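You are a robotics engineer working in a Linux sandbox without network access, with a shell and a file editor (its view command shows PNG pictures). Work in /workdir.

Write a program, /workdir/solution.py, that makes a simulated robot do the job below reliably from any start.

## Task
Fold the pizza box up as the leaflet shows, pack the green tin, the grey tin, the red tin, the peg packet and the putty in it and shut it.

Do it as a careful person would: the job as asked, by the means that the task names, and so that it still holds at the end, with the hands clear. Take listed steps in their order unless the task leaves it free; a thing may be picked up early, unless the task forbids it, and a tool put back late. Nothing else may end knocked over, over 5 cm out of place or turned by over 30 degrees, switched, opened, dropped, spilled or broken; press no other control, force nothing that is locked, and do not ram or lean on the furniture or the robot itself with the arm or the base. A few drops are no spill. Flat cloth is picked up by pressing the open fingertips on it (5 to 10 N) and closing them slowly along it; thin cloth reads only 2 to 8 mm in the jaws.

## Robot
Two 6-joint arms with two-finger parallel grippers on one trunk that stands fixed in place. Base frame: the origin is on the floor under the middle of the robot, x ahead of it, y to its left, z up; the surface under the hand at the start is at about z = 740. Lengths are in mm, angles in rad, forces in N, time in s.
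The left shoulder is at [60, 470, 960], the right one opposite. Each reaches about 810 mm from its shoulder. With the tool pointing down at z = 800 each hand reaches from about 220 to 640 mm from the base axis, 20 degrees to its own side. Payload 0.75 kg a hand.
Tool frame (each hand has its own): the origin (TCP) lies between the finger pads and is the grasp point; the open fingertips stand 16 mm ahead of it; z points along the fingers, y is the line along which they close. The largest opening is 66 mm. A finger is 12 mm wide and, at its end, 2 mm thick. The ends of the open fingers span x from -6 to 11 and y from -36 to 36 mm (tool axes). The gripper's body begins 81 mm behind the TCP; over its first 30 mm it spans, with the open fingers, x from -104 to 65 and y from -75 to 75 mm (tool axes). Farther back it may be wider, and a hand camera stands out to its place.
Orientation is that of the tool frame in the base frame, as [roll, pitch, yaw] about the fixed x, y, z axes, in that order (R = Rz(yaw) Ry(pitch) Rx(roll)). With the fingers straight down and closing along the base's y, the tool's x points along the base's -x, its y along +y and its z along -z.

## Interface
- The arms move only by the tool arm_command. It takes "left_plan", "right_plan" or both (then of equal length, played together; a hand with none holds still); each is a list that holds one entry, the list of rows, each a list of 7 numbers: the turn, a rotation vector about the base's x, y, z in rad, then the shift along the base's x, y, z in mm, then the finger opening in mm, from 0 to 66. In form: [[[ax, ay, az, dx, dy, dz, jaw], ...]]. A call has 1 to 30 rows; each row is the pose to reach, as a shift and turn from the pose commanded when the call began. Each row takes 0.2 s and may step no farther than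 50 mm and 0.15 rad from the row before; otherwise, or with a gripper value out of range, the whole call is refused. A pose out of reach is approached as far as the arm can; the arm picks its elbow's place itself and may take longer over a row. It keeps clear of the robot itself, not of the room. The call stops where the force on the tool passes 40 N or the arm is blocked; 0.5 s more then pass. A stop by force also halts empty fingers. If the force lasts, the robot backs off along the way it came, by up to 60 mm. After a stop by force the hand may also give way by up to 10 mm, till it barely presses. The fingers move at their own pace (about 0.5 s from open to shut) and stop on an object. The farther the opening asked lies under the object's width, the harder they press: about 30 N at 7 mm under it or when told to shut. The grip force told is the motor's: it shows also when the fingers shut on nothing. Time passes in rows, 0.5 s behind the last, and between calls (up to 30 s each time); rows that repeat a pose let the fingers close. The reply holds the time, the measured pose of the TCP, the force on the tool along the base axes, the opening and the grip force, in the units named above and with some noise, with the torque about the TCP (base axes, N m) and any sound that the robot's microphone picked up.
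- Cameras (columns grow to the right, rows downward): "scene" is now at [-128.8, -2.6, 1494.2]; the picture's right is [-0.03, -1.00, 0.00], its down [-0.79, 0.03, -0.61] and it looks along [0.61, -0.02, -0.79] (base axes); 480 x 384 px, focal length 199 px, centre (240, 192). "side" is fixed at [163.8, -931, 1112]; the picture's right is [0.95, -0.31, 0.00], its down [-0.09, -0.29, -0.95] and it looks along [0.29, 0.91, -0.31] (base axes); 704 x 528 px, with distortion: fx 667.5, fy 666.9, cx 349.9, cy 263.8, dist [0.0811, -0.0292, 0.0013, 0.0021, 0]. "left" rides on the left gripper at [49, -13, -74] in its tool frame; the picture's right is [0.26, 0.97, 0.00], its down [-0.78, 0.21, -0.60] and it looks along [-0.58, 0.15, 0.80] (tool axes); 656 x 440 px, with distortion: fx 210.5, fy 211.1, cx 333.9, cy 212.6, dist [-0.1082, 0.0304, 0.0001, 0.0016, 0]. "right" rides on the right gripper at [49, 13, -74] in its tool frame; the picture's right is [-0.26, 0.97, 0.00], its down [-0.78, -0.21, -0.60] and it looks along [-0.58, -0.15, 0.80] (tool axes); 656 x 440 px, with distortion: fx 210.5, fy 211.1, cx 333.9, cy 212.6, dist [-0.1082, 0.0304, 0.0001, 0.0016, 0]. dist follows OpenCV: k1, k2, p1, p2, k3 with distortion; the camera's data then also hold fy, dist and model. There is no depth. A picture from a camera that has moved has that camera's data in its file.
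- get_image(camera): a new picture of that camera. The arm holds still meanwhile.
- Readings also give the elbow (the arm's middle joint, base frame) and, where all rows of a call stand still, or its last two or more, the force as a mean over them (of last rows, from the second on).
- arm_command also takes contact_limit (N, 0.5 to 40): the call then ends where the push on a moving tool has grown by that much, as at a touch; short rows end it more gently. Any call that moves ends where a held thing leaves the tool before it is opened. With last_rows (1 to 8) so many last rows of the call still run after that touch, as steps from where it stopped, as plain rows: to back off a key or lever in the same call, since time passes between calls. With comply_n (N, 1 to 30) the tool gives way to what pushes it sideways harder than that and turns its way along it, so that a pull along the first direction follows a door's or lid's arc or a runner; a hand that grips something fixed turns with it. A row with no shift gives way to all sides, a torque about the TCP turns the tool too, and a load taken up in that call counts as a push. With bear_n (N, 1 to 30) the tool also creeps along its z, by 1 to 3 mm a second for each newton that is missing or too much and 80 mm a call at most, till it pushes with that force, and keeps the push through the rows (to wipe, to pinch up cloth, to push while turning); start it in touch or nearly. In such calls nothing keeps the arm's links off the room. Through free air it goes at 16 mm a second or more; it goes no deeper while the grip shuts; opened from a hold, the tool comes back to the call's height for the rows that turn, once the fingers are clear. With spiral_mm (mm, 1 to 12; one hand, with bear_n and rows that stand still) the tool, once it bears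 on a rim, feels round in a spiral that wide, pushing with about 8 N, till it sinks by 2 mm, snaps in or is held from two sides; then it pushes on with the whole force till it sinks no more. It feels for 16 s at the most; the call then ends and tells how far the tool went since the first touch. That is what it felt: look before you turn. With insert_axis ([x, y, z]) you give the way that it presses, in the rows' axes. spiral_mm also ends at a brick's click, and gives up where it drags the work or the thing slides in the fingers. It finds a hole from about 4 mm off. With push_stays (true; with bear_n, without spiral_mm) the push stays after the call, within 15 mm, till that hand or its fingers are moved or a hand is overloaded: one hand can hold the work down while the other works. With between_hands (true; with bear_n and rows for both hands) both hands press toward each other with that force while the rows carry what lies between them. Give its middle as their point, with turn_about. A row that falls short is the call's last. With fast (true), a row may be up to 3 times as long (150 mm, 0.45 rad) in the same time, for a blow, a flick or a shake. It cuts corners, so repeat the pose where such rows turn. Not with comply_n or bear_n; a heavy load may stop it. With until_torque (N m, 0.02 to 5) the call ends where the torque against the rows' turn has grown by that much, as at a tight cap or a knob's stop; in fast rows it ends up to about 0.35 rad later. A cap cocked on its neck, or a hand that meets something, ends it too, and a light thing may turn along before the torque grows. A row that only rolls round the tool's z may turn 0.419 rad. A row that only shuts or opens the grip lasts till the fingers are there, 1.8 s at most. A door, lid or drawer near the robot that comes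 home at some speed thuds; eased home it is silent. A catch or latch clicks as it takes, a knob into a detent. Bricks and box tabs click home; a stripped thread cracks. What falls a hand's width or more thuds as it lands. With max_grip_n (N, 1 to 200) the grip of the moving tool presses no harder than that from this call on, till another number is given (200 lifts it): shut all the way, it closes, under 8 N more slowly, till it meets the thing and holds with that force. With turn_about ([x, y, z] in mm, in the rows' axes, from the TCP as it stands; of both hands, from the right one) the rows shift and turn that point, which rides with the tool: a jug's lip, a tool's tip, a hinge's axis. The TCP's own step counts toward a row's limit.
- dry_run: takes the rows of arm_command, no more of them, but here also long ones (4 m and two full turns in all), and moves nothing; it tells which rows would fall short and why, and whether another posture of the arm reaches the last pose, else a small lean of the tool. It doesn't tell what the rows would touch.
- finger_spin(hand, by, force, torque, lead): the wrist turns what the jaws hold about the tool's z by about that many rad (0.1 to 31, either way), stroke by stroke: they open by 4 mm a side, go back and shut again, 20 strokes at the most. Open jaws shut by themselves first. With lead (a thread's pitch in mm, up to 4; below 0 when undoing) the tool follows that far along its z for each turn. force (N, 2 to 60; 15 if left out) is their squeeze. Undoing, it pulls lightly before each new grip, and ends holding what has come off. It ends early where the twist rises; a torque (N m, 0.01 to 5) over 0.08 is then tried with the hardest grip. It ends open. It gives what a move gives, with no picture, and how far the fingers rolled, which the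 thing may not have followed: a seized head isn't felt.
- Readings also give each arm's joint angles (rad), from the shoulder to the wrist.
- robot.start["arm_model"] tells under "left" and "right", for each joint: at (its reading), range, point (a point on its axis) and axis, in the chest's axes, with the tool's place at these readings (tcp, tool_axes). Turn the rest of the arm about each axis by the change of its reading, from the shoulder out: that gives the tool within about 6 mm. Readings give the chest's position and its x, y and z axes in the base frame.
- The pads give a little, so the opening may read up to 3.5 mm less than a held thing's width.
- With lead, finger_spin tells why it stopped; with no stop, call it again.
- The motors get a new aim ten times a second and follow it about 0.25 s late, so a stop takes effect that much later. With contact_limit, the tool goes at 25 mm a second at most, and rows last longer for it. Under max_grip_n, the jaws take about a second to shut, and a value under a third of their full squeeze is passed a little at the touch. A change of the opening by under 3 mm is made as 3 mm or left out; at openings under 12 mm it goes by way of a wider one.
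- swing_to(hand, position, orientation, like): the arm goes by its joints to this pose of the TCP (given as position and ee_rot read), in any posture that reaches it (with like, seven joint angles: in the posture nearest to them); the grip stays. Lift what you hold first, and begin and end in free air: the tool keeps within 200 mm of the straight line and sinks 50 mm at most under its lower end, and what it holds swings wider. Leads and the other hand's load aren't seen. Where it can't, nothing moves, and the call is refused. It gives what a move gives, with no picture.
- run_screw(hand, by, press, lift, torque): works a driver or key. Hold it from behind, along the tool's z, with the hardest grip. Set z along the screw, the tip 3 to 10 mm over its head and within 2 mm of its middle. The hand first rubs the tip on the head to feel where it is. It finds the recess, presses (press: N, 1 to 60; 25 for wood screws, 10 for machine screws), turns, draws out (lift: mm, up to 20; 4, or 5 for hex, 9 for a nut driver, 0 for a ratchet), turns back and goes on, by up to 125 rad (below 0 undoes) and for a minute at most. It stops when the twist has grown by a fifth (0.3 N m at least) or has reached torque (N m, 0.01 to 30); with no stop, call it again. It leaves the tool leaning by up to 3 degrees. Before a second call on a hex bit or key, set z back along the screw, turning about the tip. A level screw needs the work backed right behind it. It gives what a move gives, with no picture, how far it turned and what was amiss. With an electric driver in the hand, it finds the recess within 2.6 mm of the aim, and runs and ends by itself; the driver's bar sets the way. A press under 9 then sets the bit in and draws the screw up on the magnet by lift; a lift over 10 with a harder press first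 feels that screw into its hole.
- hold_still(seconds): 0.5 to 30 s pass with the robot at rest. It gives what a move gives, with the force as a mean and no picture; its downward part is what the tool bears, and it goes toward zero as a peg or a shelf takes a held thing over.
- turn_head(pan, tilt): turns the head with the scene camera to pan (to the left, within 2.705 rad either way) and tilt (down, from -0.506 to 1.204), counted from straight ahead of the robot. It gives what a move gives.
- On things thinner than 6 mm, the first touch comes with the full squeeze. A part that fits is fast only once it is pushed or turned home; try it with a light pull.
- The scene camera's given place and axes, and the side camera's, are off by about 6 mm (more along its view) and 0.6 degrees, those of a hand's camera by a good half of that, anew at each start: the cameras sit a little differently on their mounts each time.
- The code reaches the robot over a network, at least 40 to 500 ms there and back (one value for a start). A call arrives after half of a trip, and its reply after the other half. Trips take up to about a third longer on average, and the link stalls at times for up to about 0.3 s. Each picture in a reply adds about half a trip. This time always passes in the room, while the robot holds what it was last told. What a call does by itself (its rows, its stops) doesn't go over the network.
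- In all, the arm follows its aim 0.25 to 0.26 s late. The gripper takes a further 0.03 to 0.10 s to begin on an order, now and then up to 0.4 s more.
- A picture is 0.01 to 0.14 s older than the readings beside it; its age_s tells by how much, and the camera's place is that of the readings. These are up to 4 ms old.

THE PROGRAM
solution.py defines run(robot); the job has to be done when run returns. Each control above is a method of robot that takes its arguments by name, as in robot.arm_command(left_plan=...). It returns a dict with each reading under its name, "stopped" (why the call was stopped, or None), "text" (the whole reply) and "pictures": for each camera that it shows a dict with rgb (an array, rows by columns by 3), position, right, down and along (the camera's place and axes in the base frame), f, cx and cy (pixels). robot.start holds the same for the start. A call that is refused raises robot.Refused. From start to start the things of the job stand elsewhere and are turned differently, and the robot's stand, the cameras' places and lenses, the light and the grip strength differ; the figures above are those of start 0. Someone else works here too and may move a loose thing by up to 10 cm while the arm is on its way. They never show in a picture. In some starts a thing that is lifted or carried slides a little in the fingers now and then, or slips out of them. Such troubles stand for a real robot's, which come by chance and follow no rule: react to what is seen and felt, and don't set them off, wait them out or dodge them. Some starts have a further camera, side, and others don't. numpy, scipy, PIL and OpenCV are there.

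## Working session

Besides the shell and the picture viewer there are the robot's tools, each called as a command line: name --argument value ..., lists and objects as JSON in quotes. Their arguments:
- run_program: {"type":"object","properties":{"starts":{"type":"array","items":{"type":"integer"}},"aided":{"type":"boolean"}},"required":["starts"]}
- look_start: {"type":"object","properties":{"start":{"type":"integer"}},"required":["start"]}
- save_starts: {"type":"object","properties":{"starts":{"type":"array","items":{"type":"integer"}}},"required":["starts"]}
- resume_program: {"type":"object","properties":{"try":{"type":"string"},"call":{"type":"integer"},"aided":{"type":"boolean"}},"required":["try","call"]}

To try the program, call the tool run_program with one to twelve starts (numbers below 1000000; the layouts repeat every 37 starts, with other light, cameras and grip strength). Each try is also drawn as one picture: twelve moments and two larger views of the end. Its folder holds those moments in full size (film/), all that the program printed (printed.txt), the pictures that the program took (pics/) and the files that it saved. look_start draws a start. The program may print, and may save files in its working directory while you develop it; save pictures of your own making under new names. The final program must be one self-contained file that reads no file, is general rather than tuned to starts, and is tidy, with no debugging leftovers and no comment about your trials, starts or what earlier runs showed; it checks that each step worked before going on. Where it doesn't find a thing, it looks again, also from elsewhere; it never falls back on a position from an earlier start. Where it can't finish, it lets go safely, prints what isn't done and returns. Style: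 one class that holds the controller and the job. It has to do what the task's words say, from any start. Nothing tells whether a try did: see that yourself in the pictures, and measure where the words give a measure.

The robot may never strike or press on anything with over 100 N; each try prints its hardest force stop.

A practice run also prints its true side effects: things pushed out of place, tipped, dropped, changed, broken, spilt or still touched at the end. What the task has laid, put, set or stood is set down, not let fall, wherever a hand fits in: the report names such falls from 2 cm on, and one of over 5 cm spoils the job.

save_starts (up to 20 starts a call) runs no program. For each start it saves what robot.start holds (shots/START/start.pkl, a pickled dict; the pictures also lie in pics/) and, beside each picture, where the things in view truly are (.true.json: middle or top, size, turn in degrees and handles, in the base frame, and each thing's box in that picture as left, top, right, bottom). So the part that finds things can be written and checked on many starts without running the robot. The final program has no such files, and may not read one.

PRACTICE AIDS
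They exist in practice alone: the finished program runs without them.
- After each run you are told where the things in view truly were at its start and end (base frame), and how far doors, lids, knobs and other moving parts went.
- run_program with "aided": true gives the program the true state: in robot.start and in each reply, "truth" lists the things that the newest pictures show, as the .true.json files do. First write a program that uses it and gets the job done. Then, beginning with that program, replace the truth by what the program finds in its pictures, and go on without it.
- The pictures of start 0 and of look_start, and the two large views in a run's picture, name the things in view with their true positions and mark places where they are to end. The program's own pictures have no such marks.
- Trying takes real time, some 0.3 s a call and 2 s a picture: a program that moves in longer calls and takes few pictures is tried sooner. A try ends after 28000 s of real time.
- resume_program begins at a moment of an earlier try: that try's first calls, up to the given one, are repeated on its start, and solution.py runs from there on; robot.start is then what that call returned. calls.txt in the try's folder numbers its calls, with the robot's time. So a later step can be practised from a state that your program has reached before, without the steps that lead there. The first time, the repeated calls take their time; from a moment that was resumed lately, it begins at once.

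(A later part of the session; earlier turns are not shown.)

View /workdir/tmp/a.png

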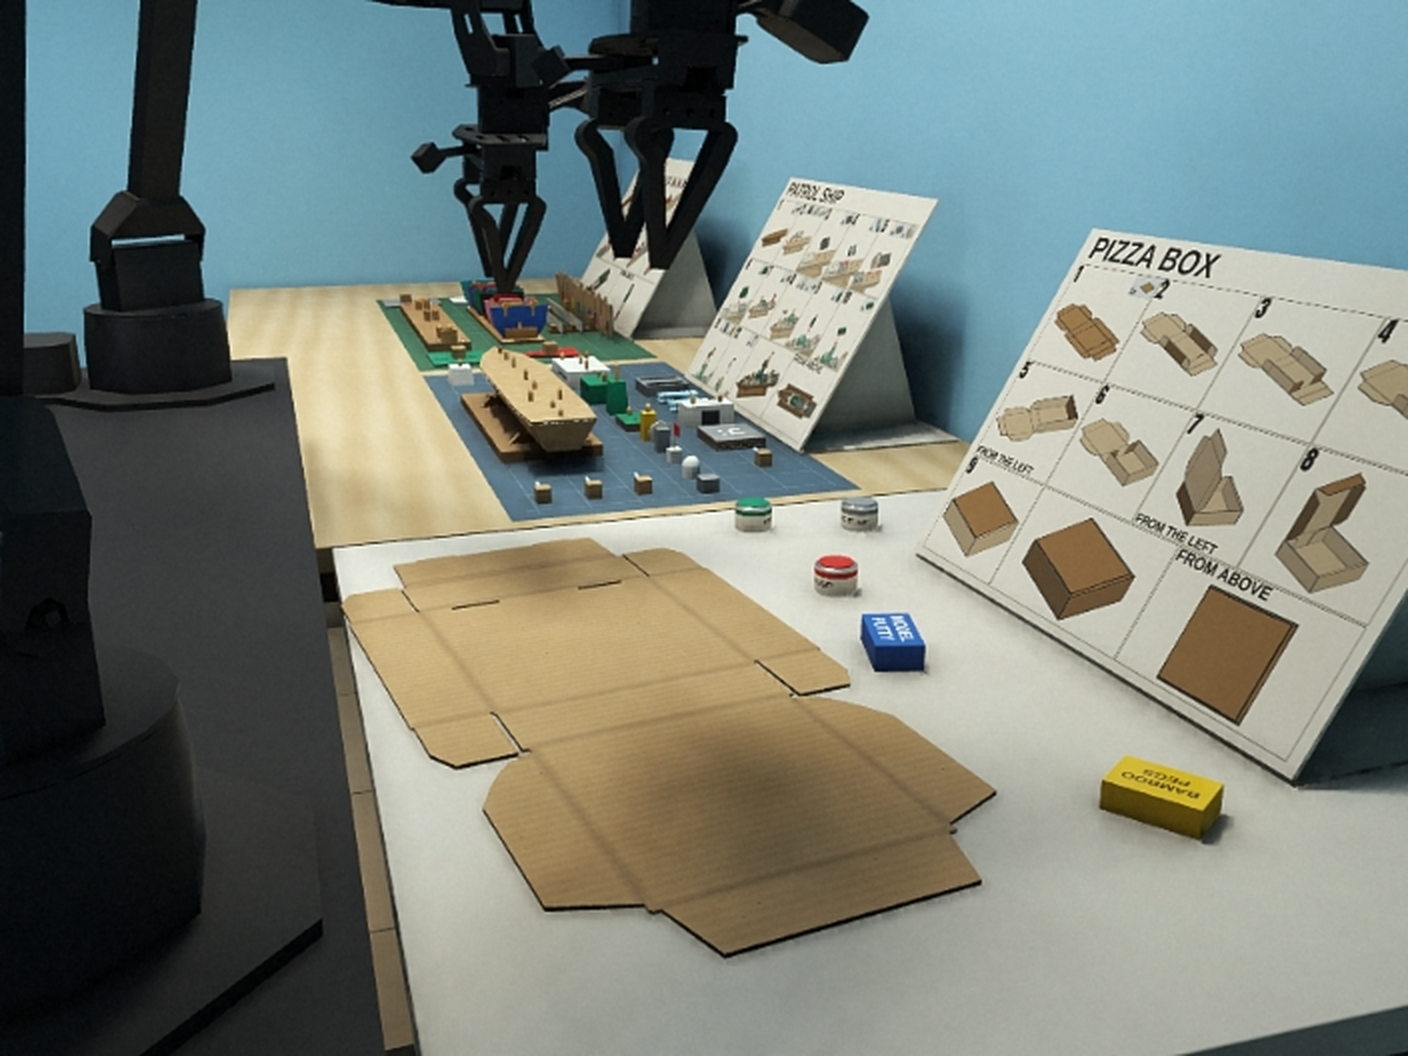

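View /workdir/tmp/b.png

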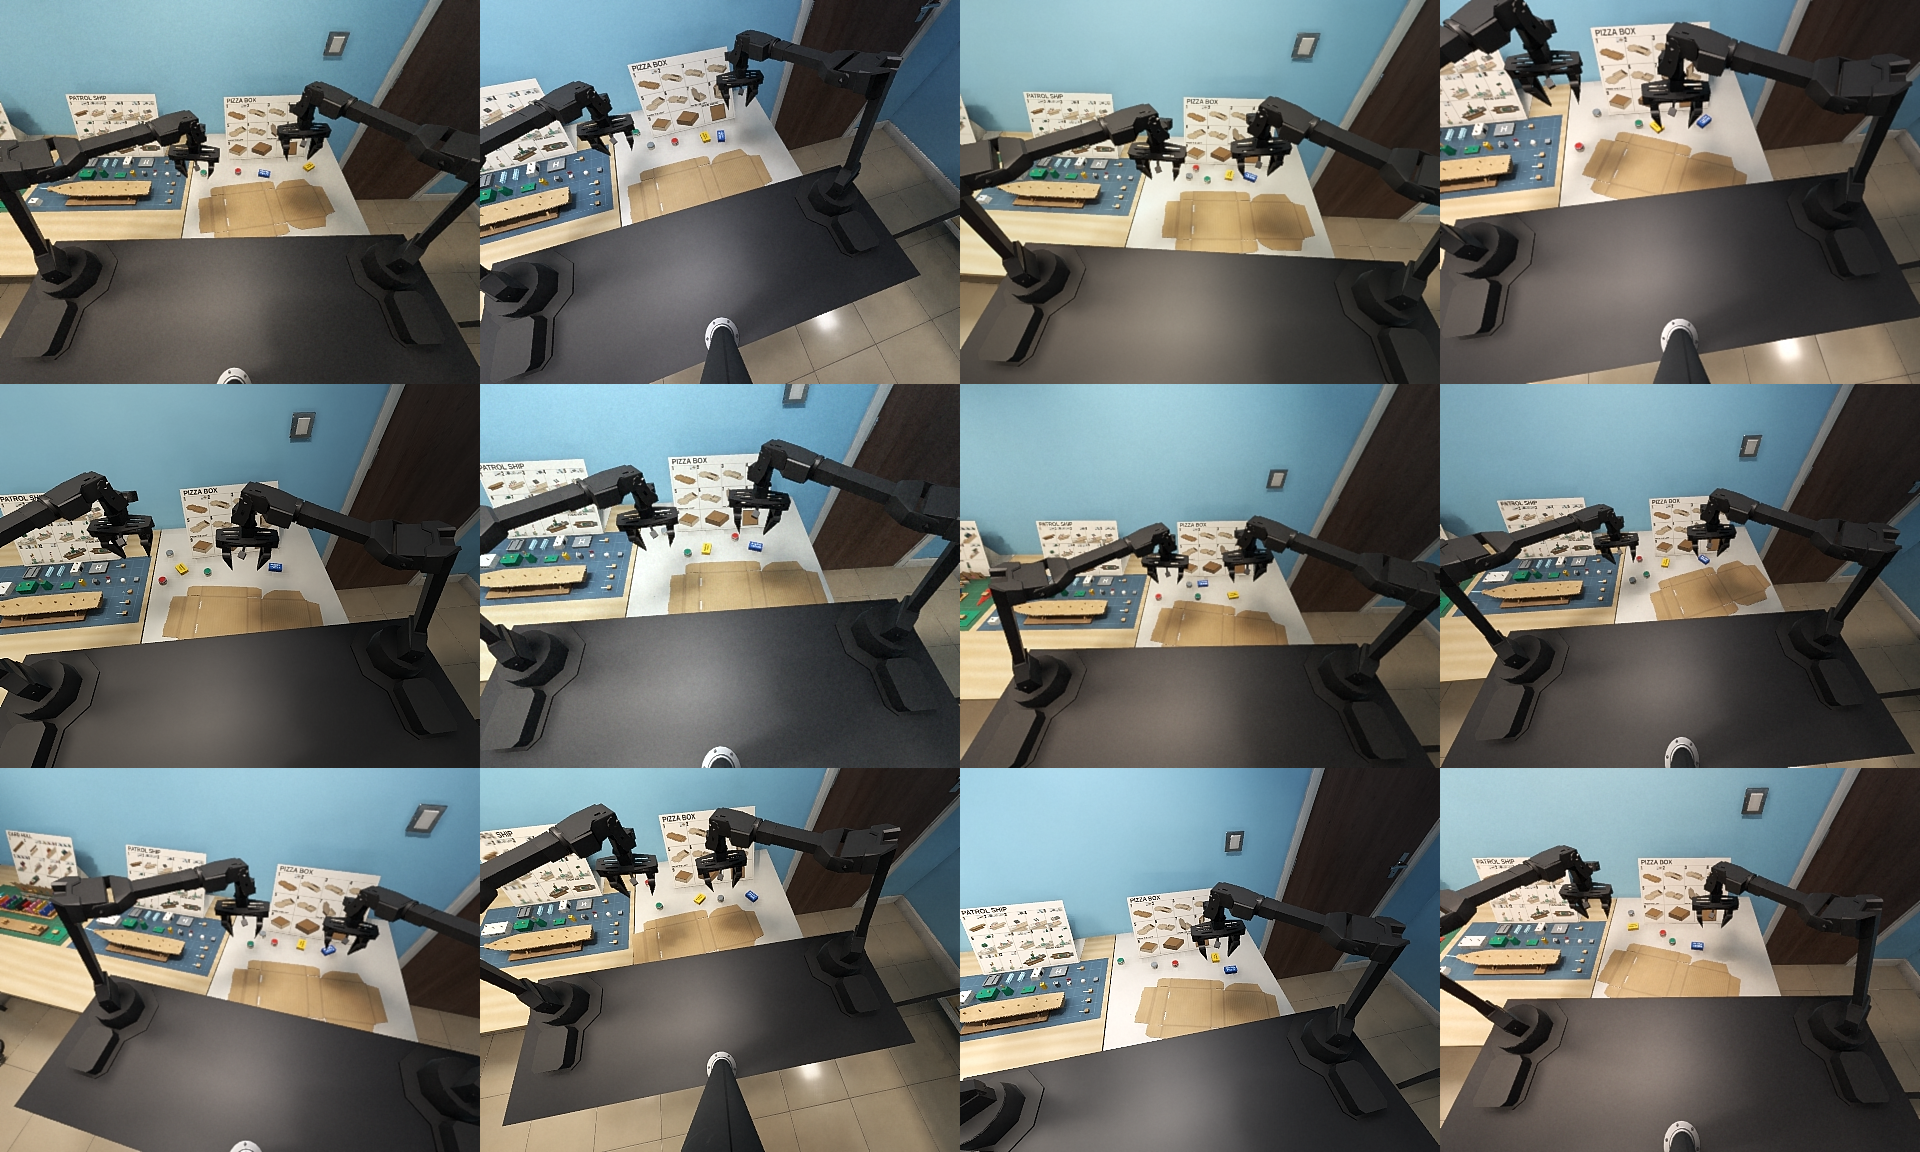

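View /workdir/tmp/c.png

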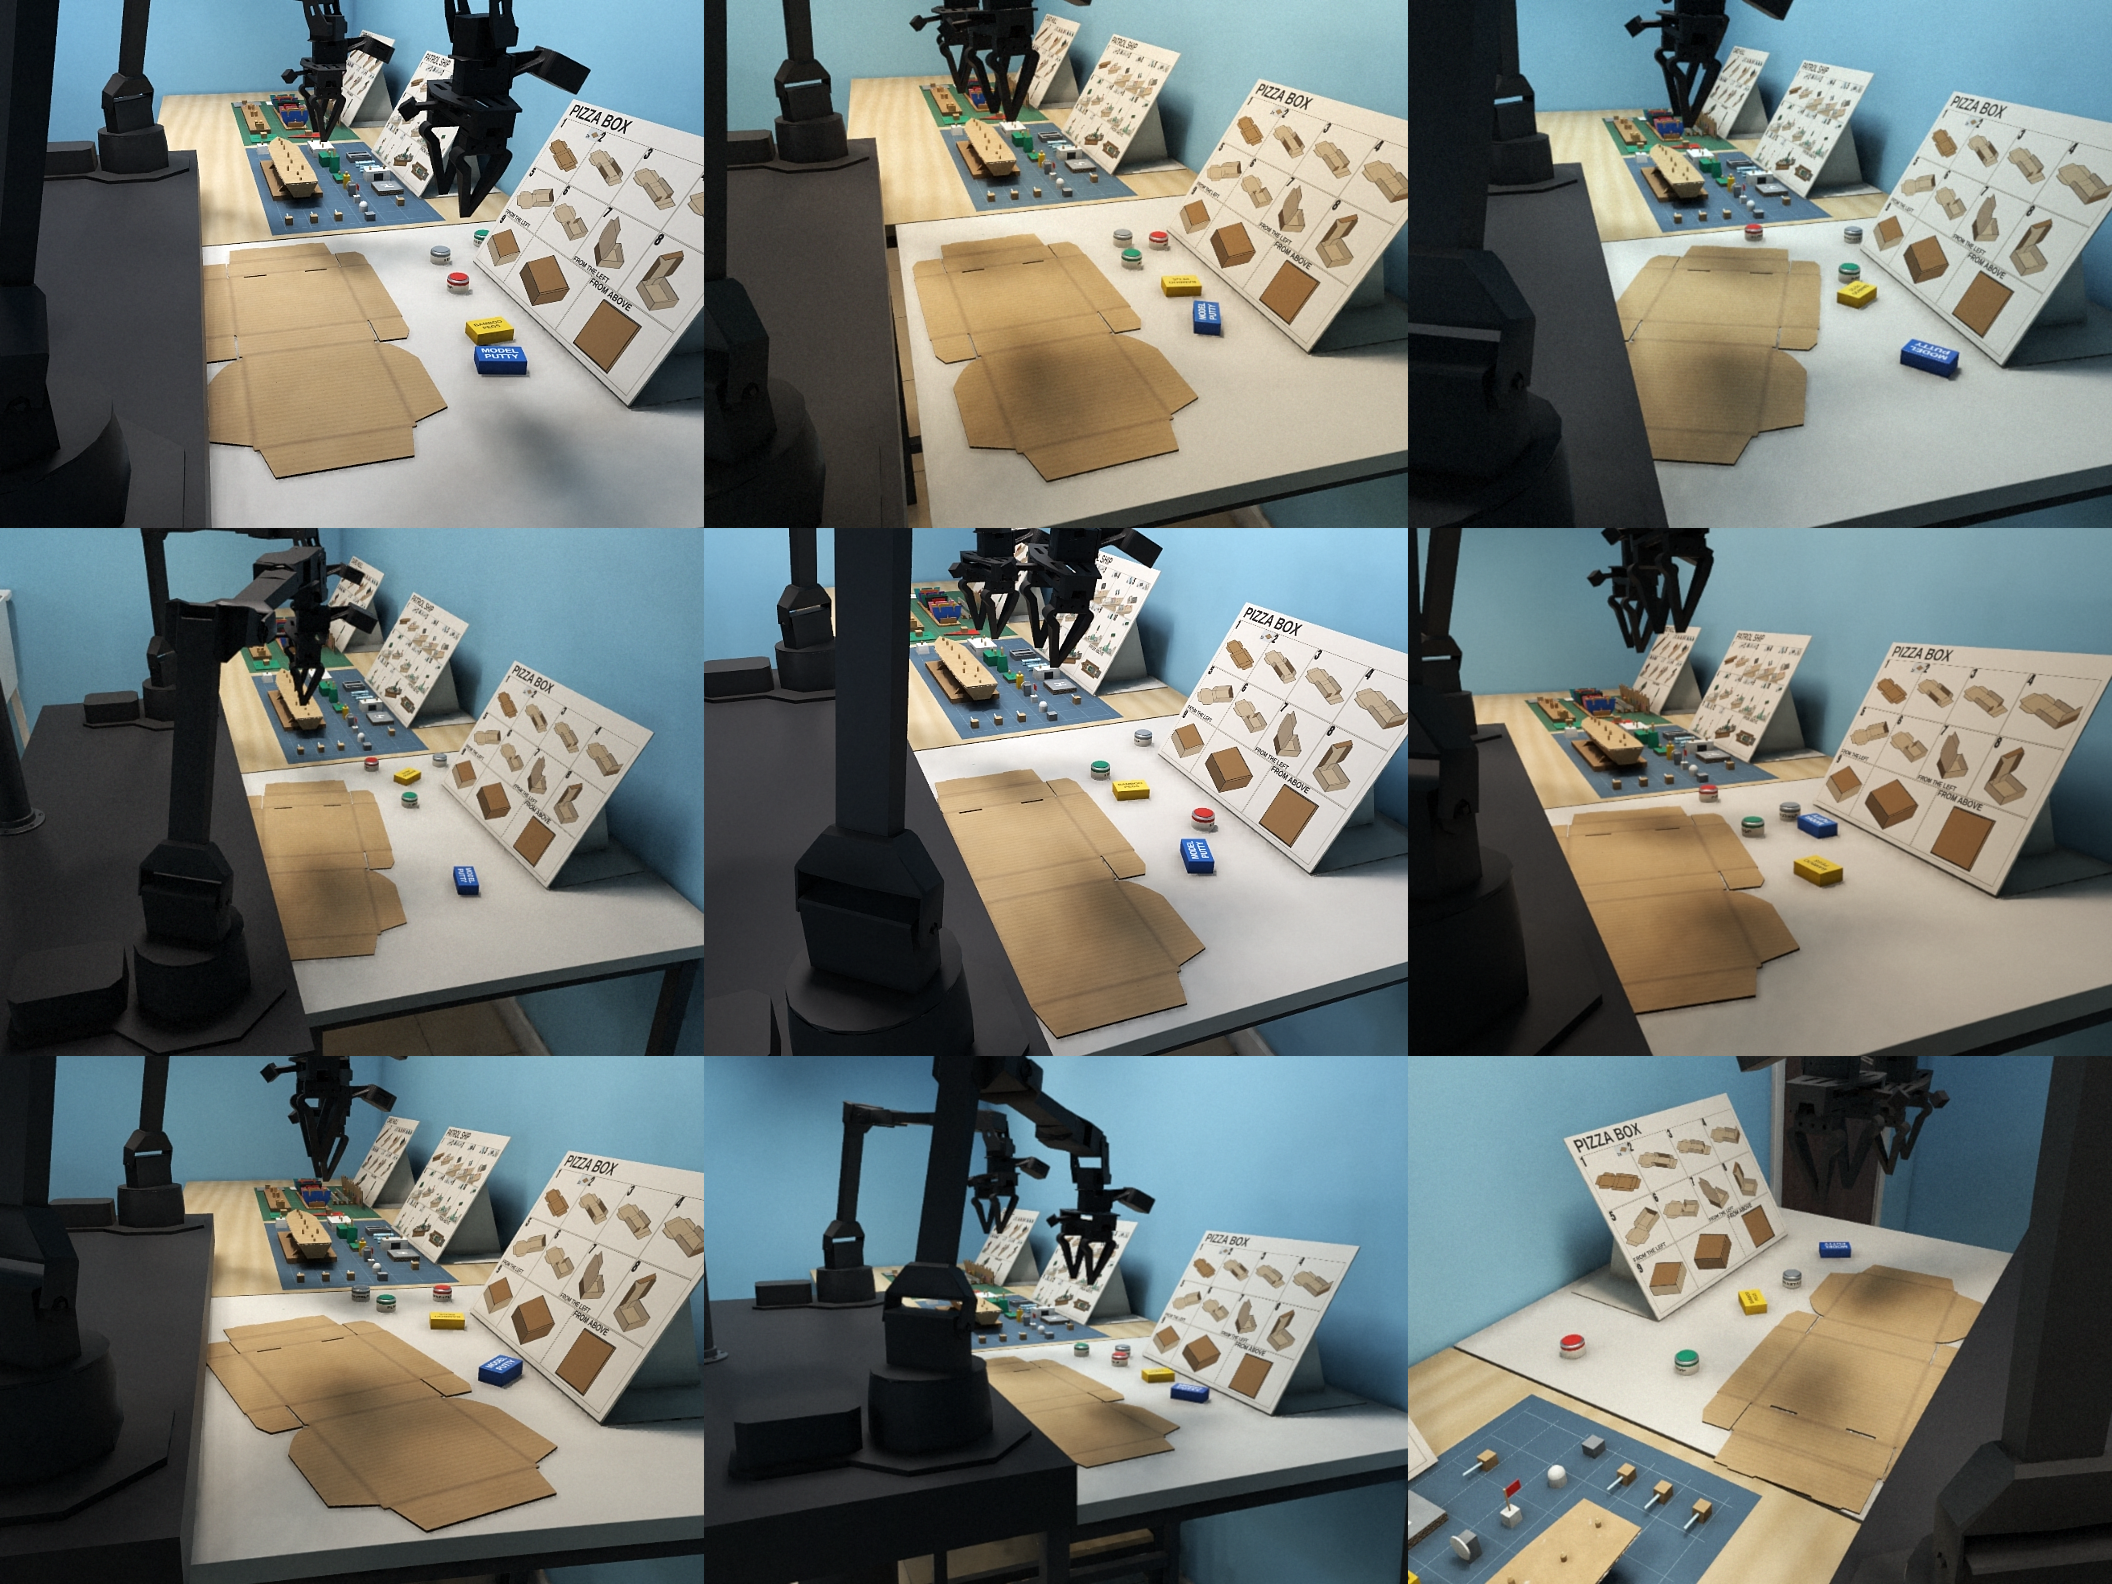

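```bash
cd /workdir; cat > solution.py <<'E'
import numpy as np, os, sys, json, time
from scipy.spatial.transform import Rotation as Rot
def run(robot):
    print(os.getcwd(), os.listdir('.'), sys.version)
    print([m for m in dir(robot) if not m.startswith('_')])
    for t in robot.start.get('truth',[]): print(t)
    try: print(os.listdir('/workdir'))
    except Exception as e: print(e)
    def rows(rv,d,n,j=66): return [[[*(np.array(rv)*k/n),*(np.array(d)*k/n),j] for k in range(1,n+1)]]
    r=robot.arm_command(right_plan=rows([0,-0.35,0],[190,60,-110],8))
    print(r['text']); print(r.keys(), list(r['pictures']))
    r=robot.get_image(camera='right'); print(r['text']); print(r.keys())
    r=robot.get_image(camera='side')
    r=robot.arm_command(right_plan=rows([0,-0.,0],[0,0,80],4))
    r=robot.get_image(camera='right')
    r=robot.arm_command(right_plan=rows([0,0.35+0.4,0],[-190,-60,-100],8))
    print(r['text'])
    r=robot.get_image(camera='right')
    for t in r.get('truth',[]): print(t)
    r=robot.hold_still(seconds=1); print(r['text']); print(r.keys())
    r=robot.dry_run(right_plan=rows([0,0,0],[0,0,-100],3)); print(r['text'])
E
```

```text
(no output)
```

run_program --starts '[0]' --aided true

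```text
start 0: the program ran to its end; ended at 9 s after 9 calls; force stops 0; side effects: none; picture: runs/002_start0/film.png
truly, at the start (base frame, mm): pizza box middle [353.0, -59.0, 741.0], turned -172.0 degrees; green tin middle [560.0, 147.0, 752.0], turned 104.0 degrees; pizza box inside top [353.0, -61.0, 743.0], turned -172.0 degrees; grey tin middle [652.0, 121.0, 752.0], turned -80.0 degrees; red tin middle [567.0, -24.0, 752.0], turned -116.0 degrees; peg packet middle [599.0, -389.0, 749.0], turned 126.0 degrees; putty middle [553.0, -154.0, 750.0], turned -105.0 degrees; pizza box inner wall middle [329.0, 122.0, 741.0], turned to -0.0 degrees (shut 90.0, open 0.0); pizza box wall top middle [333.0, 92.0, 741.0], turned to -0.0 degrees (shut 90.0, open 0.0); pizza box front wall middle [336.0, 63.0, 741.0], turned to -0.0 degrees (shut 90.0, open 0.0); pizza box left front ear middle [454.0, 78.0, 741.0], turned to -0.0 degrees (shut 90.0, open 0.0); pizza box right front ear middle [220.0, 47.0, 741.0], turned to -0.0 degrees (shut 90.0, open 0.0); small gun middle [395.0, 296.0, 747.0], turned -90.0 degrees; pizza box back wall middle [369.0, -182.0, 741.0], turned to -0.0 degrees (shut 90.0, open 0.0); pizza box lid middle [384.0, -299.0, 741.0], turned to 0.0 degrees (shut 90.0, open 0.0); small gun middle [445.0, 296.0, 747.0], turned -90.0 degrees
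truly, at the end (base frame, mm): pizza box middle [353.0, -59.0, 741.0], turned -172.0 degrees; green tin middle [560.0, 147.0, 752.0], turned 104.0 degrees; pizza box inside top [353.0, -61.0, 743.0], turned -172.0 degrees; grey tin middle [652.0, 121.0, 752.0], turned -80.0 degrees; red tin middle [567.0, -24.0, 752.0], turned -116.0 degrees; peg packet middle [599.0, -389.0, 749.0], turned 126.0 degrees; putty middle [553.0, -154.0, 750.0], turned -105.0 degrees; pizza box back wall middle [369.0, -182.0, 741.0], turned to -0.0 degrees (shut 90.0, open 0.0); pizza box lid middle [384.0, -299.0, 741.0], turned to 0.0 degrees (shut 90.0, open 0.0); pizza box right back ear middle [252.0, -196.0, 741.0], turned to 0.0 degrees (shut 90.0, open 0.0); pizza box left back ear middle [486.0, -165.0, 741.0], turned to 0.0 degrees (shut 90.0, open 0.0); pizza box right lid wing middle [278.0, -316.0, 741.0], turned to 0.0 degrees (shut 90.0, open 0.0); pizza box left lid wing middle [492.0, -288.0, 741.0], turned to 0.0 degrees (shut 90.0, open 0.0); pizza box inner wall middle [329.0, 122.0, 741.0], turned to -0.0 degrees (shut 90.0, open 0.0); pizza box wall top middle [333.0, 92.0, 741.0], turned to -0.0 degrees (shut 90.0, open 0.0); pizza box right side middle [235.0, -75.0, 741.0], turned to 0.0 degrees (shut 90.0, open 0.0)
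truly, parts that move: pizza box inner wall turns from 90 (shut) to 0 (open) degrees: -0 at the start, -0 to -0 on the way, -0 at the end; pizza box wall top turns from 90 (shut) to 0 (open) degrees: -0 at the start, -0 to -0 on the way, -0 at the end; pizza box front wall turns from 90 (shut) to 0 (open) degrees: -0 at the start, -0 to -0 on the way, -0 at the end; pizza box left front ear turns from 90 (shut) to 0 (open) degrees: -0 at the start, -0 to -0 on the way, -0 at the end; pizza box right front ear turns from 90 (shut) to 0 (open) degrees: -0 at the start, -0 to -0 on the way, -0 at the end; pizza box back wall turns from 90 (shut) to 0 (open) degrees: -0 at the start, -0 to -0 on the way, -0 at the end; pizza box lid turns from 90 (shut) to 0 (open) degrees: 0 at the start, 0 to 0 on the way, 0 at the end; pizza box left back ear turns from 90 (shut) to 0 (open) degrees: 0 at the start, 0 to 0 on the way, 0 at the end
entre': [486.0, -165.0, 741.0], 'handles': [[478.0, -189.0, 741.0]], 'moves': 'turns', 'axis': [-0.99, -0.13, 0.0], 'pivot': [482.0, -136.0, 741.0], 'now': 0.0, 'shut_open': [90.0, 0.0]}
{'name': 'pizza box right lid wing', 'centre': [278.0, -316.0, 741.0], 'handles': [[263.0, -331.0, 741.0]], 'moves': 'turns', 'axis': [-0.13, 0.99, 0.0], 'pivot': [298.0, -310.0, 741.0], 'now': 0.0, 'shut_open': [90.0, 0.0]}
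{'name': 'pizza box left lid wing', 'centre': [492.0, -288.0, 741.0], 'handles': [[509.0, -298.0, 741.0]], 'moves': 'turns', 'axis': [0.13, -0.99, 0.0], 'pivot': [470.0, -287.0, 741.0], 'now': 0.0, 'shut_open': [90.0, 0.0]}
{'name': 'pizza box inner wall', 'centre': [329.0, 122.0, 741.0], 'handles': [[326.0, 140.0, 741.0]], 'moves': 'turns', 'axis': [0.99, 0.13, 0.0], 'pivot': [332.0, 96.0, 741.0], 'now': -0.0, 'shut_open': [90.0, 0.0]}
{'name': 'pizza box wall top', 'centre': [333.0, 92.0, 741.0], 'moves': 'turns', 'axis': [0.99, 0.13, 0.0], 'pivot': [333.0, 89.0, 741.0], 'now': -0.0, 'shut_open': [90.0, 0.0]}
{'name': 'pizza box right side', 'centre': [235.0, -75.0, 741.0], 'moves': 'turns', 'axis': [-0.13, 0.99, 0.0], 'pivot': [262.0, -71.0, 741.0], 'now': 0.0, 'shut_open': [90.0, 0.0]}
time: 9.0
left_position: [333.8, 114.6, 986.0]
left_ee_rot: [3.124, -0.015, 3.136]
left_wrist_force: [0.9, -1.9, 0.3]
left_mean force: [1.16, -0.83, 0.32]
left_wrist_torque: [-0.01, 0.02, 0.01]
left_finger_gap: 66.1
left_grasp_force: 0.2
left_joint angles: [0.915, 0.339, 0.0, 1.358, 0.002, 1.47, 0.908]
left_elbow: [155.0, 347.0, 1223.1]
right_position: [359.4, -208.7, 902.1]
right_ee_rot: [-3.124, -0.422, -3.141]
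right_wrist_force: [6.8, 4.2, -0.9]
right_mean force: [6.23, 4.79, -1.16]
right_wrist_torque: [-0.13, 0.06, -0.07]
right_finger_gap: 66.1
right_grasp_force: 0.0
right_joint angles: [0.607, 0.466, 0.0, 1.504, 0.222, 1.536, 0.553]
right_elbow: [215.0, -362.8, 1201.1]
chest position: [-0.1, 0.1, 960.0]
chest axes: [[1.0, 0.0, 0.0], [0.0, 1.0, 0.0], [0.0, 0.0, 1.0]]
head pan, tilt: [-0.033, 0.915]
dict_keys(['stopped', 'text', 'time', 'left_position', 'left_ee_rot', 'left_wrist_force', 'left_mean force', 'left_wrist_torque', 'left_finger_gap', 'left_grasp_force', 'left_joint angles', 'left_elbow', 'right_position', 'right_ee_rot', 'right_wrist_force', 'right_mean force', 'right_wrist_torque', 'right_finger_gap', 'right_grasp_force', 'right_joint angles', 'right_elbow', 'chest position', 'chest axes', 'head pan, tilt', 'truth', 'pictures'])
every row is in reach
```

```bash
cd /workdir; ls -R runs/002_start0 | head -60; head -c 1500 runs/002_start0/printed.txt; cat runs/002_start0/calls.txt; grep -n "dict_keys" runs/002_start0/printed.txt | cut -c1-100; grep -n "workdir\|Errno\|shots" runs/002_start0/printed.txt | cut -c1-200
```

```text
runs/002_start0:
calls.txt
film
film.png
pics
printed.txt
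solution.py

runs/002_start0/film:
00_0s.png
01_0s.png
02_0s.png
03_7s.png
04_7s.png
05_7s.png
06_7s.png
07_7s.png
08_7s.png
09_9s.png
10_9s.png
11_9s.png

runs/002_start0/pics:
000_left.json
000_left.png
000_right.json
000_right.png
000_scene.json
000_scene.png
000_side.json
000_side.png
002_right.json
002_right.png
003_side.json
003_side.png
005_right.json
005_right.png
008_right.json
008_right.png
/workdir/runs/002_start0 ['.link', 'solution.py', 'printed.txt', 'pics'] 3.13.15 (main, Aug  5 2026, 12:25:43) [GCC 15.3.0]
['Refused', 'start']
{'name': 'pizza box', 'centre': [353.0, -59.0, 741.0], 'size': [183.0, 193.0, 3.0], 'yaw': -172.0, 'tilt': 0, 'foot_top_z': [740.0, 743.0]}
{'name': 'green tin', 'centre': [560.0, 147.0, 752.0], 'size': [33.0, 33.0, 24.0], 'yaw': 104.0, 'tilt': 0, 'foot_top_z': [740.0, 764.0]}
{'name': 'pizza box inside', 'top': [353.0, -61.0, 743.0], 'size': [156.0, 156.0], 'yaw': -172.0}
{'name': 'grey tin', 'centre': [652.0, 121.0, 752.0], 'size': [33.0, 33.0, 24.0], 'yaw': -80.0, 'tilt': 0, 'foot_top_z': [740.0, 764.0]}
{'name': 'red tin', 'centre': [567.0, -24.0, 752.0], 'size': [33.0, 33.0, 24.0], 'yaw': -116.0, 'tilt': 0, 'foot_top_z': [740.0, 764.0]}
{'name': 'peg packet', 'centre': [599.0, -389.0, 749.0], 'size': [53.0, 36.0, 18.0], 'yaw': 126.0, 'tilt': 0, 'foot_top_z': [740.0, 758.0]}
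{'name': 'putty', 'centre': [553.0, -154.0, 750.0], 'size': [58.0, 34.0, 20.0], 'yaw': -105.0, 'tilt': 0, 'foot_top_z': [740.0, 760.0]}
{'name': 'pizza box inner wall', 'centre': [329.0, 122.0, 741.0], 'handles': [[326.0, 140.0, 741.0]], 'moves': 'turns', 'axis': [0.99, 0.13, 0.0], 'pivot': [332.0, 96.0, 741.0], 'now': -0.0, 'shut_open': [90.0, 0.0]}
{'name': 'pizza box wall top', 'centre': [333.0, 92.0, 741.0], 'moves': 'turns', 'axis': [0.99, 0.13, 0.0], 'pivot': [333.0, 89.0, 741.0], 'now': -0.0, 'shut_open': [90.0, 0.0]}
{'name': 'pizza box front wall', '1 2.3 s arm_command
2 2.5 s get_image
3 2.8 s get_image
4 4.4 s arm_command
5 4.6 s get_image
6 7.0 s arm_command
7 7.2 s get_image
8 9.0 s hold_still
9 9.2 s dry_run
41:dict_keys(['stopped', 'text', 'time', 'left_position', 'left_ee_rot', 'left_wrist_force', 'left_w
43:dict_keys(['stopped', 'text', 'taken', 'truth', 'pictures'])
103:dict_keys(['stopped', 'text', 'time', 'left_position', 'left_ee_rot', 'left_wrist_force', 'left_
1:/workdir/runs/002_start0 ['.link', 'solution.py', 'printed.txt', 'pics'] 3.13.15 (main, Aug  5 2026, 12:25:43) [GCC 15.3.0]
19:['shots', 'lay.py', 'solution.py', 'tmp', 'show.py', 'pics', 'start0', 'runs']
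```

```bash
cd /workdir; sed -n 20,45p runs/002_start0/printed.txt | cut -c1-700; python3 -c "
from PIL import Image
im=Image.open('runs/002_start0/pics/002_right.png').rotate(180); im.resize((1312,880),Image.LANCZOS).save('tmp/a.png')
print(Image.open('runs/002_start0/film.png').size, Image.open('runs/002_start0/film/00_0s.png').size)
"
```

```text
time: 2.3
left_position: [333.9, 114.5, 986.0]
left_ee_rot: [3.124, -0.015, 3.136]
left_wrist_force: [1.4, -1.2, 1.1]
left_wrist_torque: [0.0, -0.01, -0.01]
left_finger_gap: 66.1
left_grasp_force: 0.1
left_joint angles: [0.913, 0.339, 0.0, 1.358, 0.002, 1.47, 0.908]
left_elbow: [155.0, 347.0, 1223.1]
right_position: [546.2, -146.4, 922.5]
right_ee_rot: [-3.121, 0.32, -3.126]
right_wrist_force: [-7.8, -5.4, -1.2]
right_wrist_torque: [-0.02, 0.09, -0.03]
right_finger_gap: 66.1
right_grasp_force: 0.2
right_joint angles: [0.658, 0.693, 0.0, 1.012, -0.222, 1.197, 0.7]
right_elbow: [248.0, -325.1, 1152.9]
right joints allow a turn about the tool's z of: [2.269, -3.665]
chest position: [-0.1, 0.1, 960.0]
chest axes: [[1.0, 0.0, 0.0], [0.0, 1.0, 0.0], [0.0, 0.0, 1.0]]
head pan, tilt: [-0.033, 0.915]
dict_keys(['stopped', 'text', 'time', 'left_position', 'left_ee_rot', 'left_wrist_force', 'left_wrist_torque', 'left_finger_gap', 'left_grasp_force', 'left_joint angles', 'left_elbow', 'right_position', 'right_ee_rot', 'right_wrist_force', 'right_wrist_torque', 'right_finger_gap', 'right_grasp_force', 'right_joint angles', 'right_elbow', "right joints allow a turn about the tool's z of", 'chest position', 'chest axes', 'head pan, tilt', 'truth', 'pictures']) []
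taken
dict_keys(['stopped', 'text', 'taken', 'truth', 'pictures'])
time: 7.0
left_position: [333.8, 114.6, 986.0]
(1280, 1000) (640, 400)
```

View /workdir/tmp/a.png

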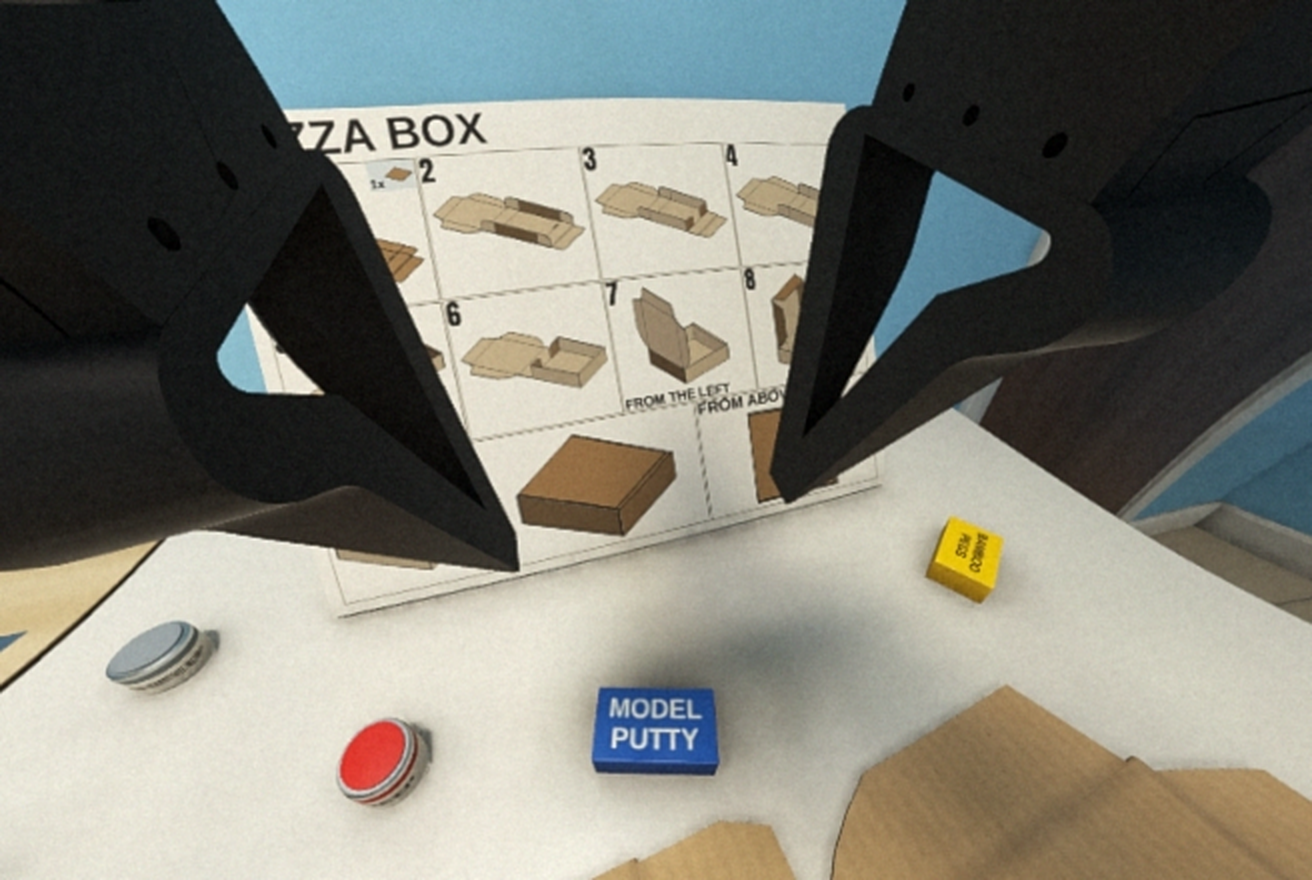

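View /workdir/runs/002_start0/film.png

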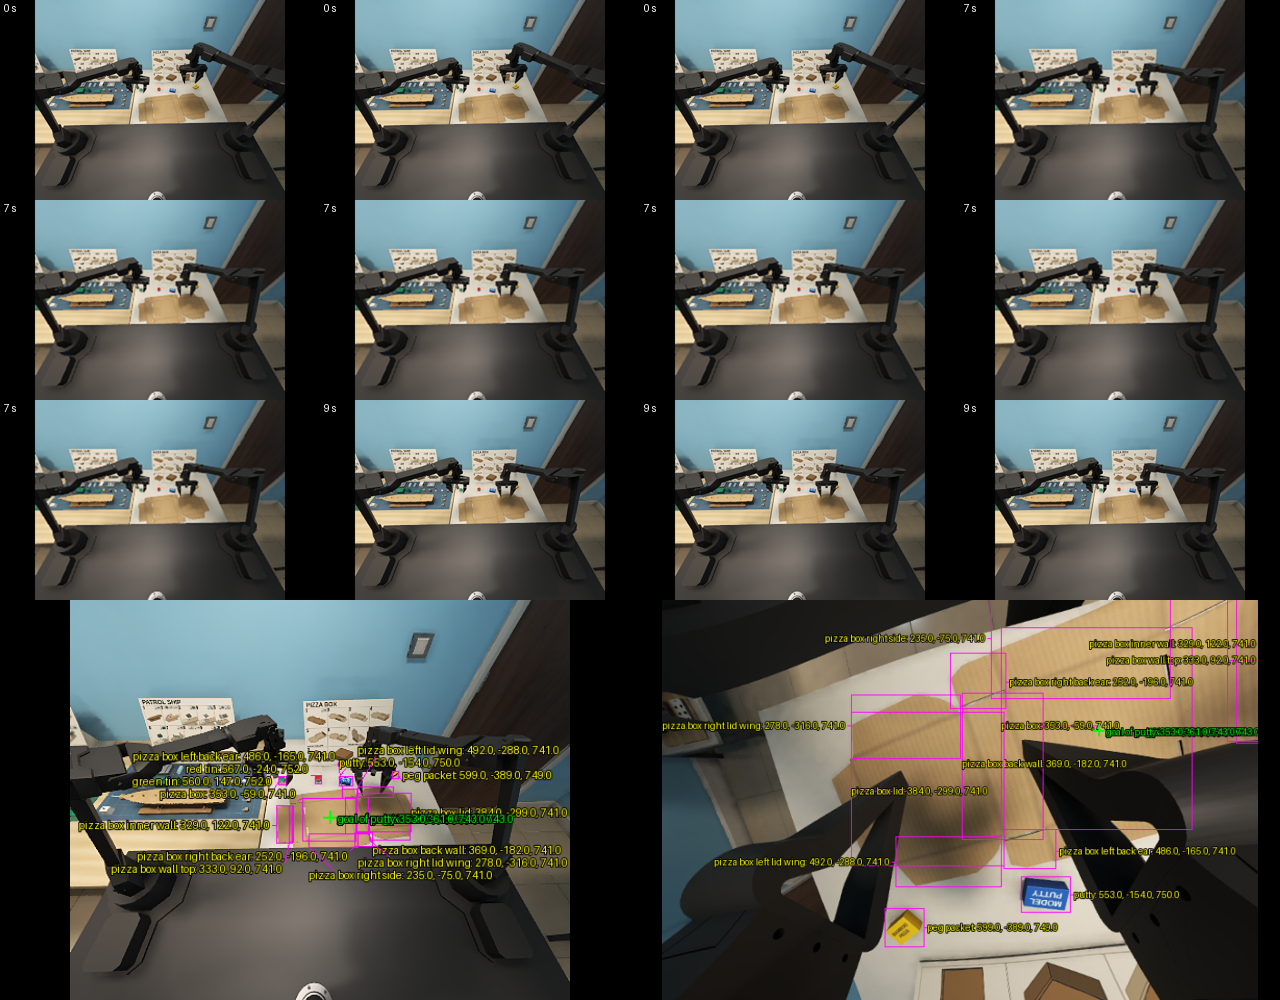

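```bash
cd /workdir; pip list 2>/dev/null | head -30; which gcc cc g++ clang; cat > geo.py <<'E'
import json, glob, os, numpy as np
from collections import defaultdict
def truth(i):
    seen={}
    for f in glob.glob(f'shots/{i}/pics/*.true.json'):
        for t in json.load(open(f))['things']:
            seen[t['name']]=t
    return seen
acc=defaultdict(list)
for i in range(20):
    s=truth(i); c=np.array(s['pizza box']['centre'][:2])
    pts=[s[n][k][:2] for n in ['pizza box inner wall','pizza box wall top','pizza box front wall','pizza box back wall','pizza box lid'] if n in s for k in ('centre','pivot')]+[c]
    pts=np.array(pts); v=np.linalg.svd(pts-pts.mean(0))[2][0]; v*=np.sign(v[1]); u=np.array([v[1],-v[0]])
    R=np.array([u,v])
    for n,t in s.items():
        if n.startswith('pizza'):
            for k in ('centre','pivot','top'):
                if k in t: acc[n,k].append(R@(np.array(t[k][:2])-c))
            if 'handles' in t: acc[n,'h'].append(R@(np.array(t['handles'][0][:2])-c))
    print(i,c,round(np.degrees(np.arctan2(u[1],u[0])),1),[(n[:3],(R@(np.array(s[n]['centre'][:2])-c)).round().astype(int).tolist()) for n in ['green tin','grey tin','red tin','peg packet','putty']])
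for k in sorted(acc): print(k,len(acc[k]),np.mean(acc[k],0).round(1),np.std(acc[k],0).round(1))
E
python3 geo.py
```

```text
0 [353. -59.] 7.5 [('gre', [232, 177]), ('gre', [320, 140]), ('red', [217, 7]), ('peg', [201, -359]), ('put', [186, -120])]
1 [308.   9.] -0.0 [('gre', [366, 136]), ('gre', [265, 81]), ('red', [254, -29]), ('peg', [242, -171]), ('put', [224, -243])]
2 [361. -26.] 2.3 [('gre', [203, 33]), ('gre', [223, 116]), ('red', [278, 87]), ('peg', [237, -71]), ('put', [224, -166])]
3 [341.  61.] -22.8 [('gre', [188, 81]), ('gre', [200, 271]), ('red', [19, 263]), ('peg', [197, 8]), ('put', [274, -171])]
4 [295.  18.] -7.9 [('gre', [210, 80]), ('gre', [317, 270]), ('red', [156, 263]), ('peg', [228, 197]), ('put', [250, -217])]
5 [297. -53.] -1.5 [('gre', [190, 144]), ('gre', [324, 251]), ('red', [271, -63]), ('peg', [211, 64]), ('put', [213, -147])]
6 [298. -21.] -9.3 [('gre', [170, 39]), ('gre', [245, 98]), ('red', [140, 237]), ('peg', [209, -140]), ('put', [265, 26])]
7 [ 335. -114.] 15.8 [('gre', [197, 194]), ('gre', [185, 269]), ('red', [317, 205]), ('peg', [245, 78]), ('put', [194, -129])]
8 [307. -32.] 5.5 [('gre', [221, 153]), ('gre', [294, 103]), ('red', [249, 45]), ('peg', [255, -79]), ('put', [236, -198])]
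9 [310. 101.] 4.7 [('gre', [208, 65]), ('gre', [178, -237]), ('red', [377, 102]), ('peg', [206, -136]), ('put', [153, -392])]
10 [341. -76.] -14.4 [('gre', [229, 358]), ('gre', [211, 186]), ('red', [227, 85]), ('peg', [284, -114]), ('put', [205, -187])]
11 [328. 127.] -15.2 [('gre', [189, -44]), ('gre', [325, 221]), ('red', [228, 14]), ('peg', [237, 175]), ('put', [195, -164])]
12 [299. -45.] -31.8 [('gre', [211, 373]), ('gre', [133, 232]), ('red', [116, 326]), ('peg', [227, 62]), ('put', [266, -49])]
13 [297.  11.] 4.7 [('gre', [339, 168]), ('gre', [191, 3]), ('red', [231, -71]), ('peg', [243, -149]), ('put', [232, -357])]
14 [378. 170.] -17.4 [('gre', [204, 5]), ('gre', [277, 170]), ('red', [213, -236]), ('peg', [209, -136]), ('put', [285, -236])]
15 [337.  -9.] -11.7 [('gre', [151, 207]), ('gre', [122, 259]), ('red', [81, 334]), ('peg', [256, -62]), ('put', [224, -209])]
16 [ 343. -145.] 5.7 [('gre', [279, 244]), ('gre', [234, 63]), ('red', [132, 243]), ('peg', [219, -15]), ('put', [225, 132])]
17 [358. -39.] 1.2 [('gre', [218, 98]), ('gre', [201, -125]), ('red', [246, 199]), ('peg', [233, -21]), ('put', [212, -286])]
18 [298.  91.] 20.6 [('gre', [233, -131]), ('gre', [264, 38]), ('red', [190, -57]), ('peg', [199, -199]), ('put', [168, -328])]
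19 [336.  38.] 0.4 [('gre', [194, 49]), ('gre', [275, 160]), ('red', [203, -22]), ('peg', [226, -196]), ('put', [198, -78])]
('pizza box', 'centre') 20 [0. 0.] [0. 0.]
('pizza box back wall', 'centre') 17 [ 1.000e-01 -1.233e+02] [0.3 0.4]
('pizza box back wall', 'pivot') 17 [ -0.2 -96.7] [0.3 0.4]
('pizza box front wall', 'centre') 16 [ -0.  123.1] [0.3 0.4]
('pizza box front wall', 'pivot') 16 [-0.2 96.6] [0.3 0.5]
('pizza box inner wall', 'centre') 16 [-1.000e-01  1.824e+02] [0.3 0.4]
('pizza box inner wall', 'h') 16 [ -0.  200.7] [0.4 0.4]
('pizza box inner wall', 'pivot') 16 [  0.  156.3] [0.3 0.4]
('pizza box inside', 'top') 20 [-0.  -1.7] [0.3 0.5]
('pizza box left back ear', 'centre') 13 [ 118.1 -122.6] [0.3 0.4]
('pizza box left back ear', 'h') 13 [ 107.5 -145.3] [0.3 0.5]
('pizza box left back ear', 'pivot') 13 [118.7 -93.2] [0.3 0.5]
('pizza box left front ear', 'centre') 12 [118.  122.6] [0.3 0.4]
('pizza box left front ear', 'h') 12 [107.4 145.3] [0.5 0.4]
('pizza box left front ear', 'pivot') 12 [118.8  93.2] [0.4 0.3]
('pizza box left lid wing', 'centre') 8 [ 107.8 -245. ] [0.3 0.4]
('pizza box left lid wing', 'h') 8 [ 124.  -257.3] [0.5 0.5]
('pizza box left lid wing', 'pivot') 8 [  86.8 -241.4] [0.3 0.3]
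('pizza box left side', 'centre') 12 [ 1.182e+02 -1.000e-01] [0.3 0.4]
('pizza box left side', 'pivot') 12 [91.5 -0.1] [0.4 0.5]
('pizza box lid', 'centre') 16 [-1.000e-01 -2.414e+02] [0.3 0.5]
('pizza box lid', 'pivot') 16 [  -0.  -149.6] [0.3 0.4]
('pizza box lid flap', 'centre') 3 [  -0.  -354.6] [0.2 0.4]
('pizza box lid flap', 'h') 3 [-2.000e-01 -3.698e+02] [0.1 0.4]
('pizza box lid flap', 'pivot') 3 [-1.000e-01 -3.326e+02] [0.1 0.4]
('pizza box right back ear', 'centre') 11 [-117.9 -122.5] [0.3 0.6]
('pizza box right back ear', 'h') 11 [-113.8 -145.1] [0.4 0.4]
('pizza box right back ear', 'pivot') 11 [-118.6  -93. ] [0.3 0.3]
('pizza box right front ear', 'centre') 7 [-118.1  122.4] [0.1 0.3]
('pizza box right front ear', 'h') 7 [-113.6  145.3] [0.4 0.3]
('pizza box right front ear', 'pivot') 7 [-118.7   93.2] [0.4 0.5]
('pizza box right lid wing', 'centre') 6 [-107.9 -244.8] [0.4 0.6]
('pizza box right lid wing', 'h') 6 [-124.  -257.2] [0.4 0.3]
('pizza box right lid wing', 'pivot') 6 [ -87.  -241.5] [0.4 0.5]
('pizza box right side', 'centre') 7 [-1.182e+02  1.000e-01] [0.3 0.5]
('pizza box right side', 'pivot') 7 [-91.6  -0.1] [0.3 0.5]
('pizza box wall top', 'centre') 18 [  0.  153.1] [0.2 0.4]
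('pizza box wall top', 'pivot') 18 [-1.000e-01  1.496e+02] [0.4 0.4]which: no gcc in (/usr/local/sbin:/usr/local/bin:/usr/sbin:/usr/bin:/sbin:/bin)
which: no cc in (/usr/local/sbin:/usr/local/bin:/usr/sbin:/usr/bin:/sbin:/bin)
which: no g++ in (/usr/local/sbin:/usr/local/bin:/usr/sbin:/usr/bin:/sbin:/bin)
which: no clang in (/usr/local/sbin:/usr/local/bin:/usr/sbin:/usr/bin:/sbin:/bin)
```

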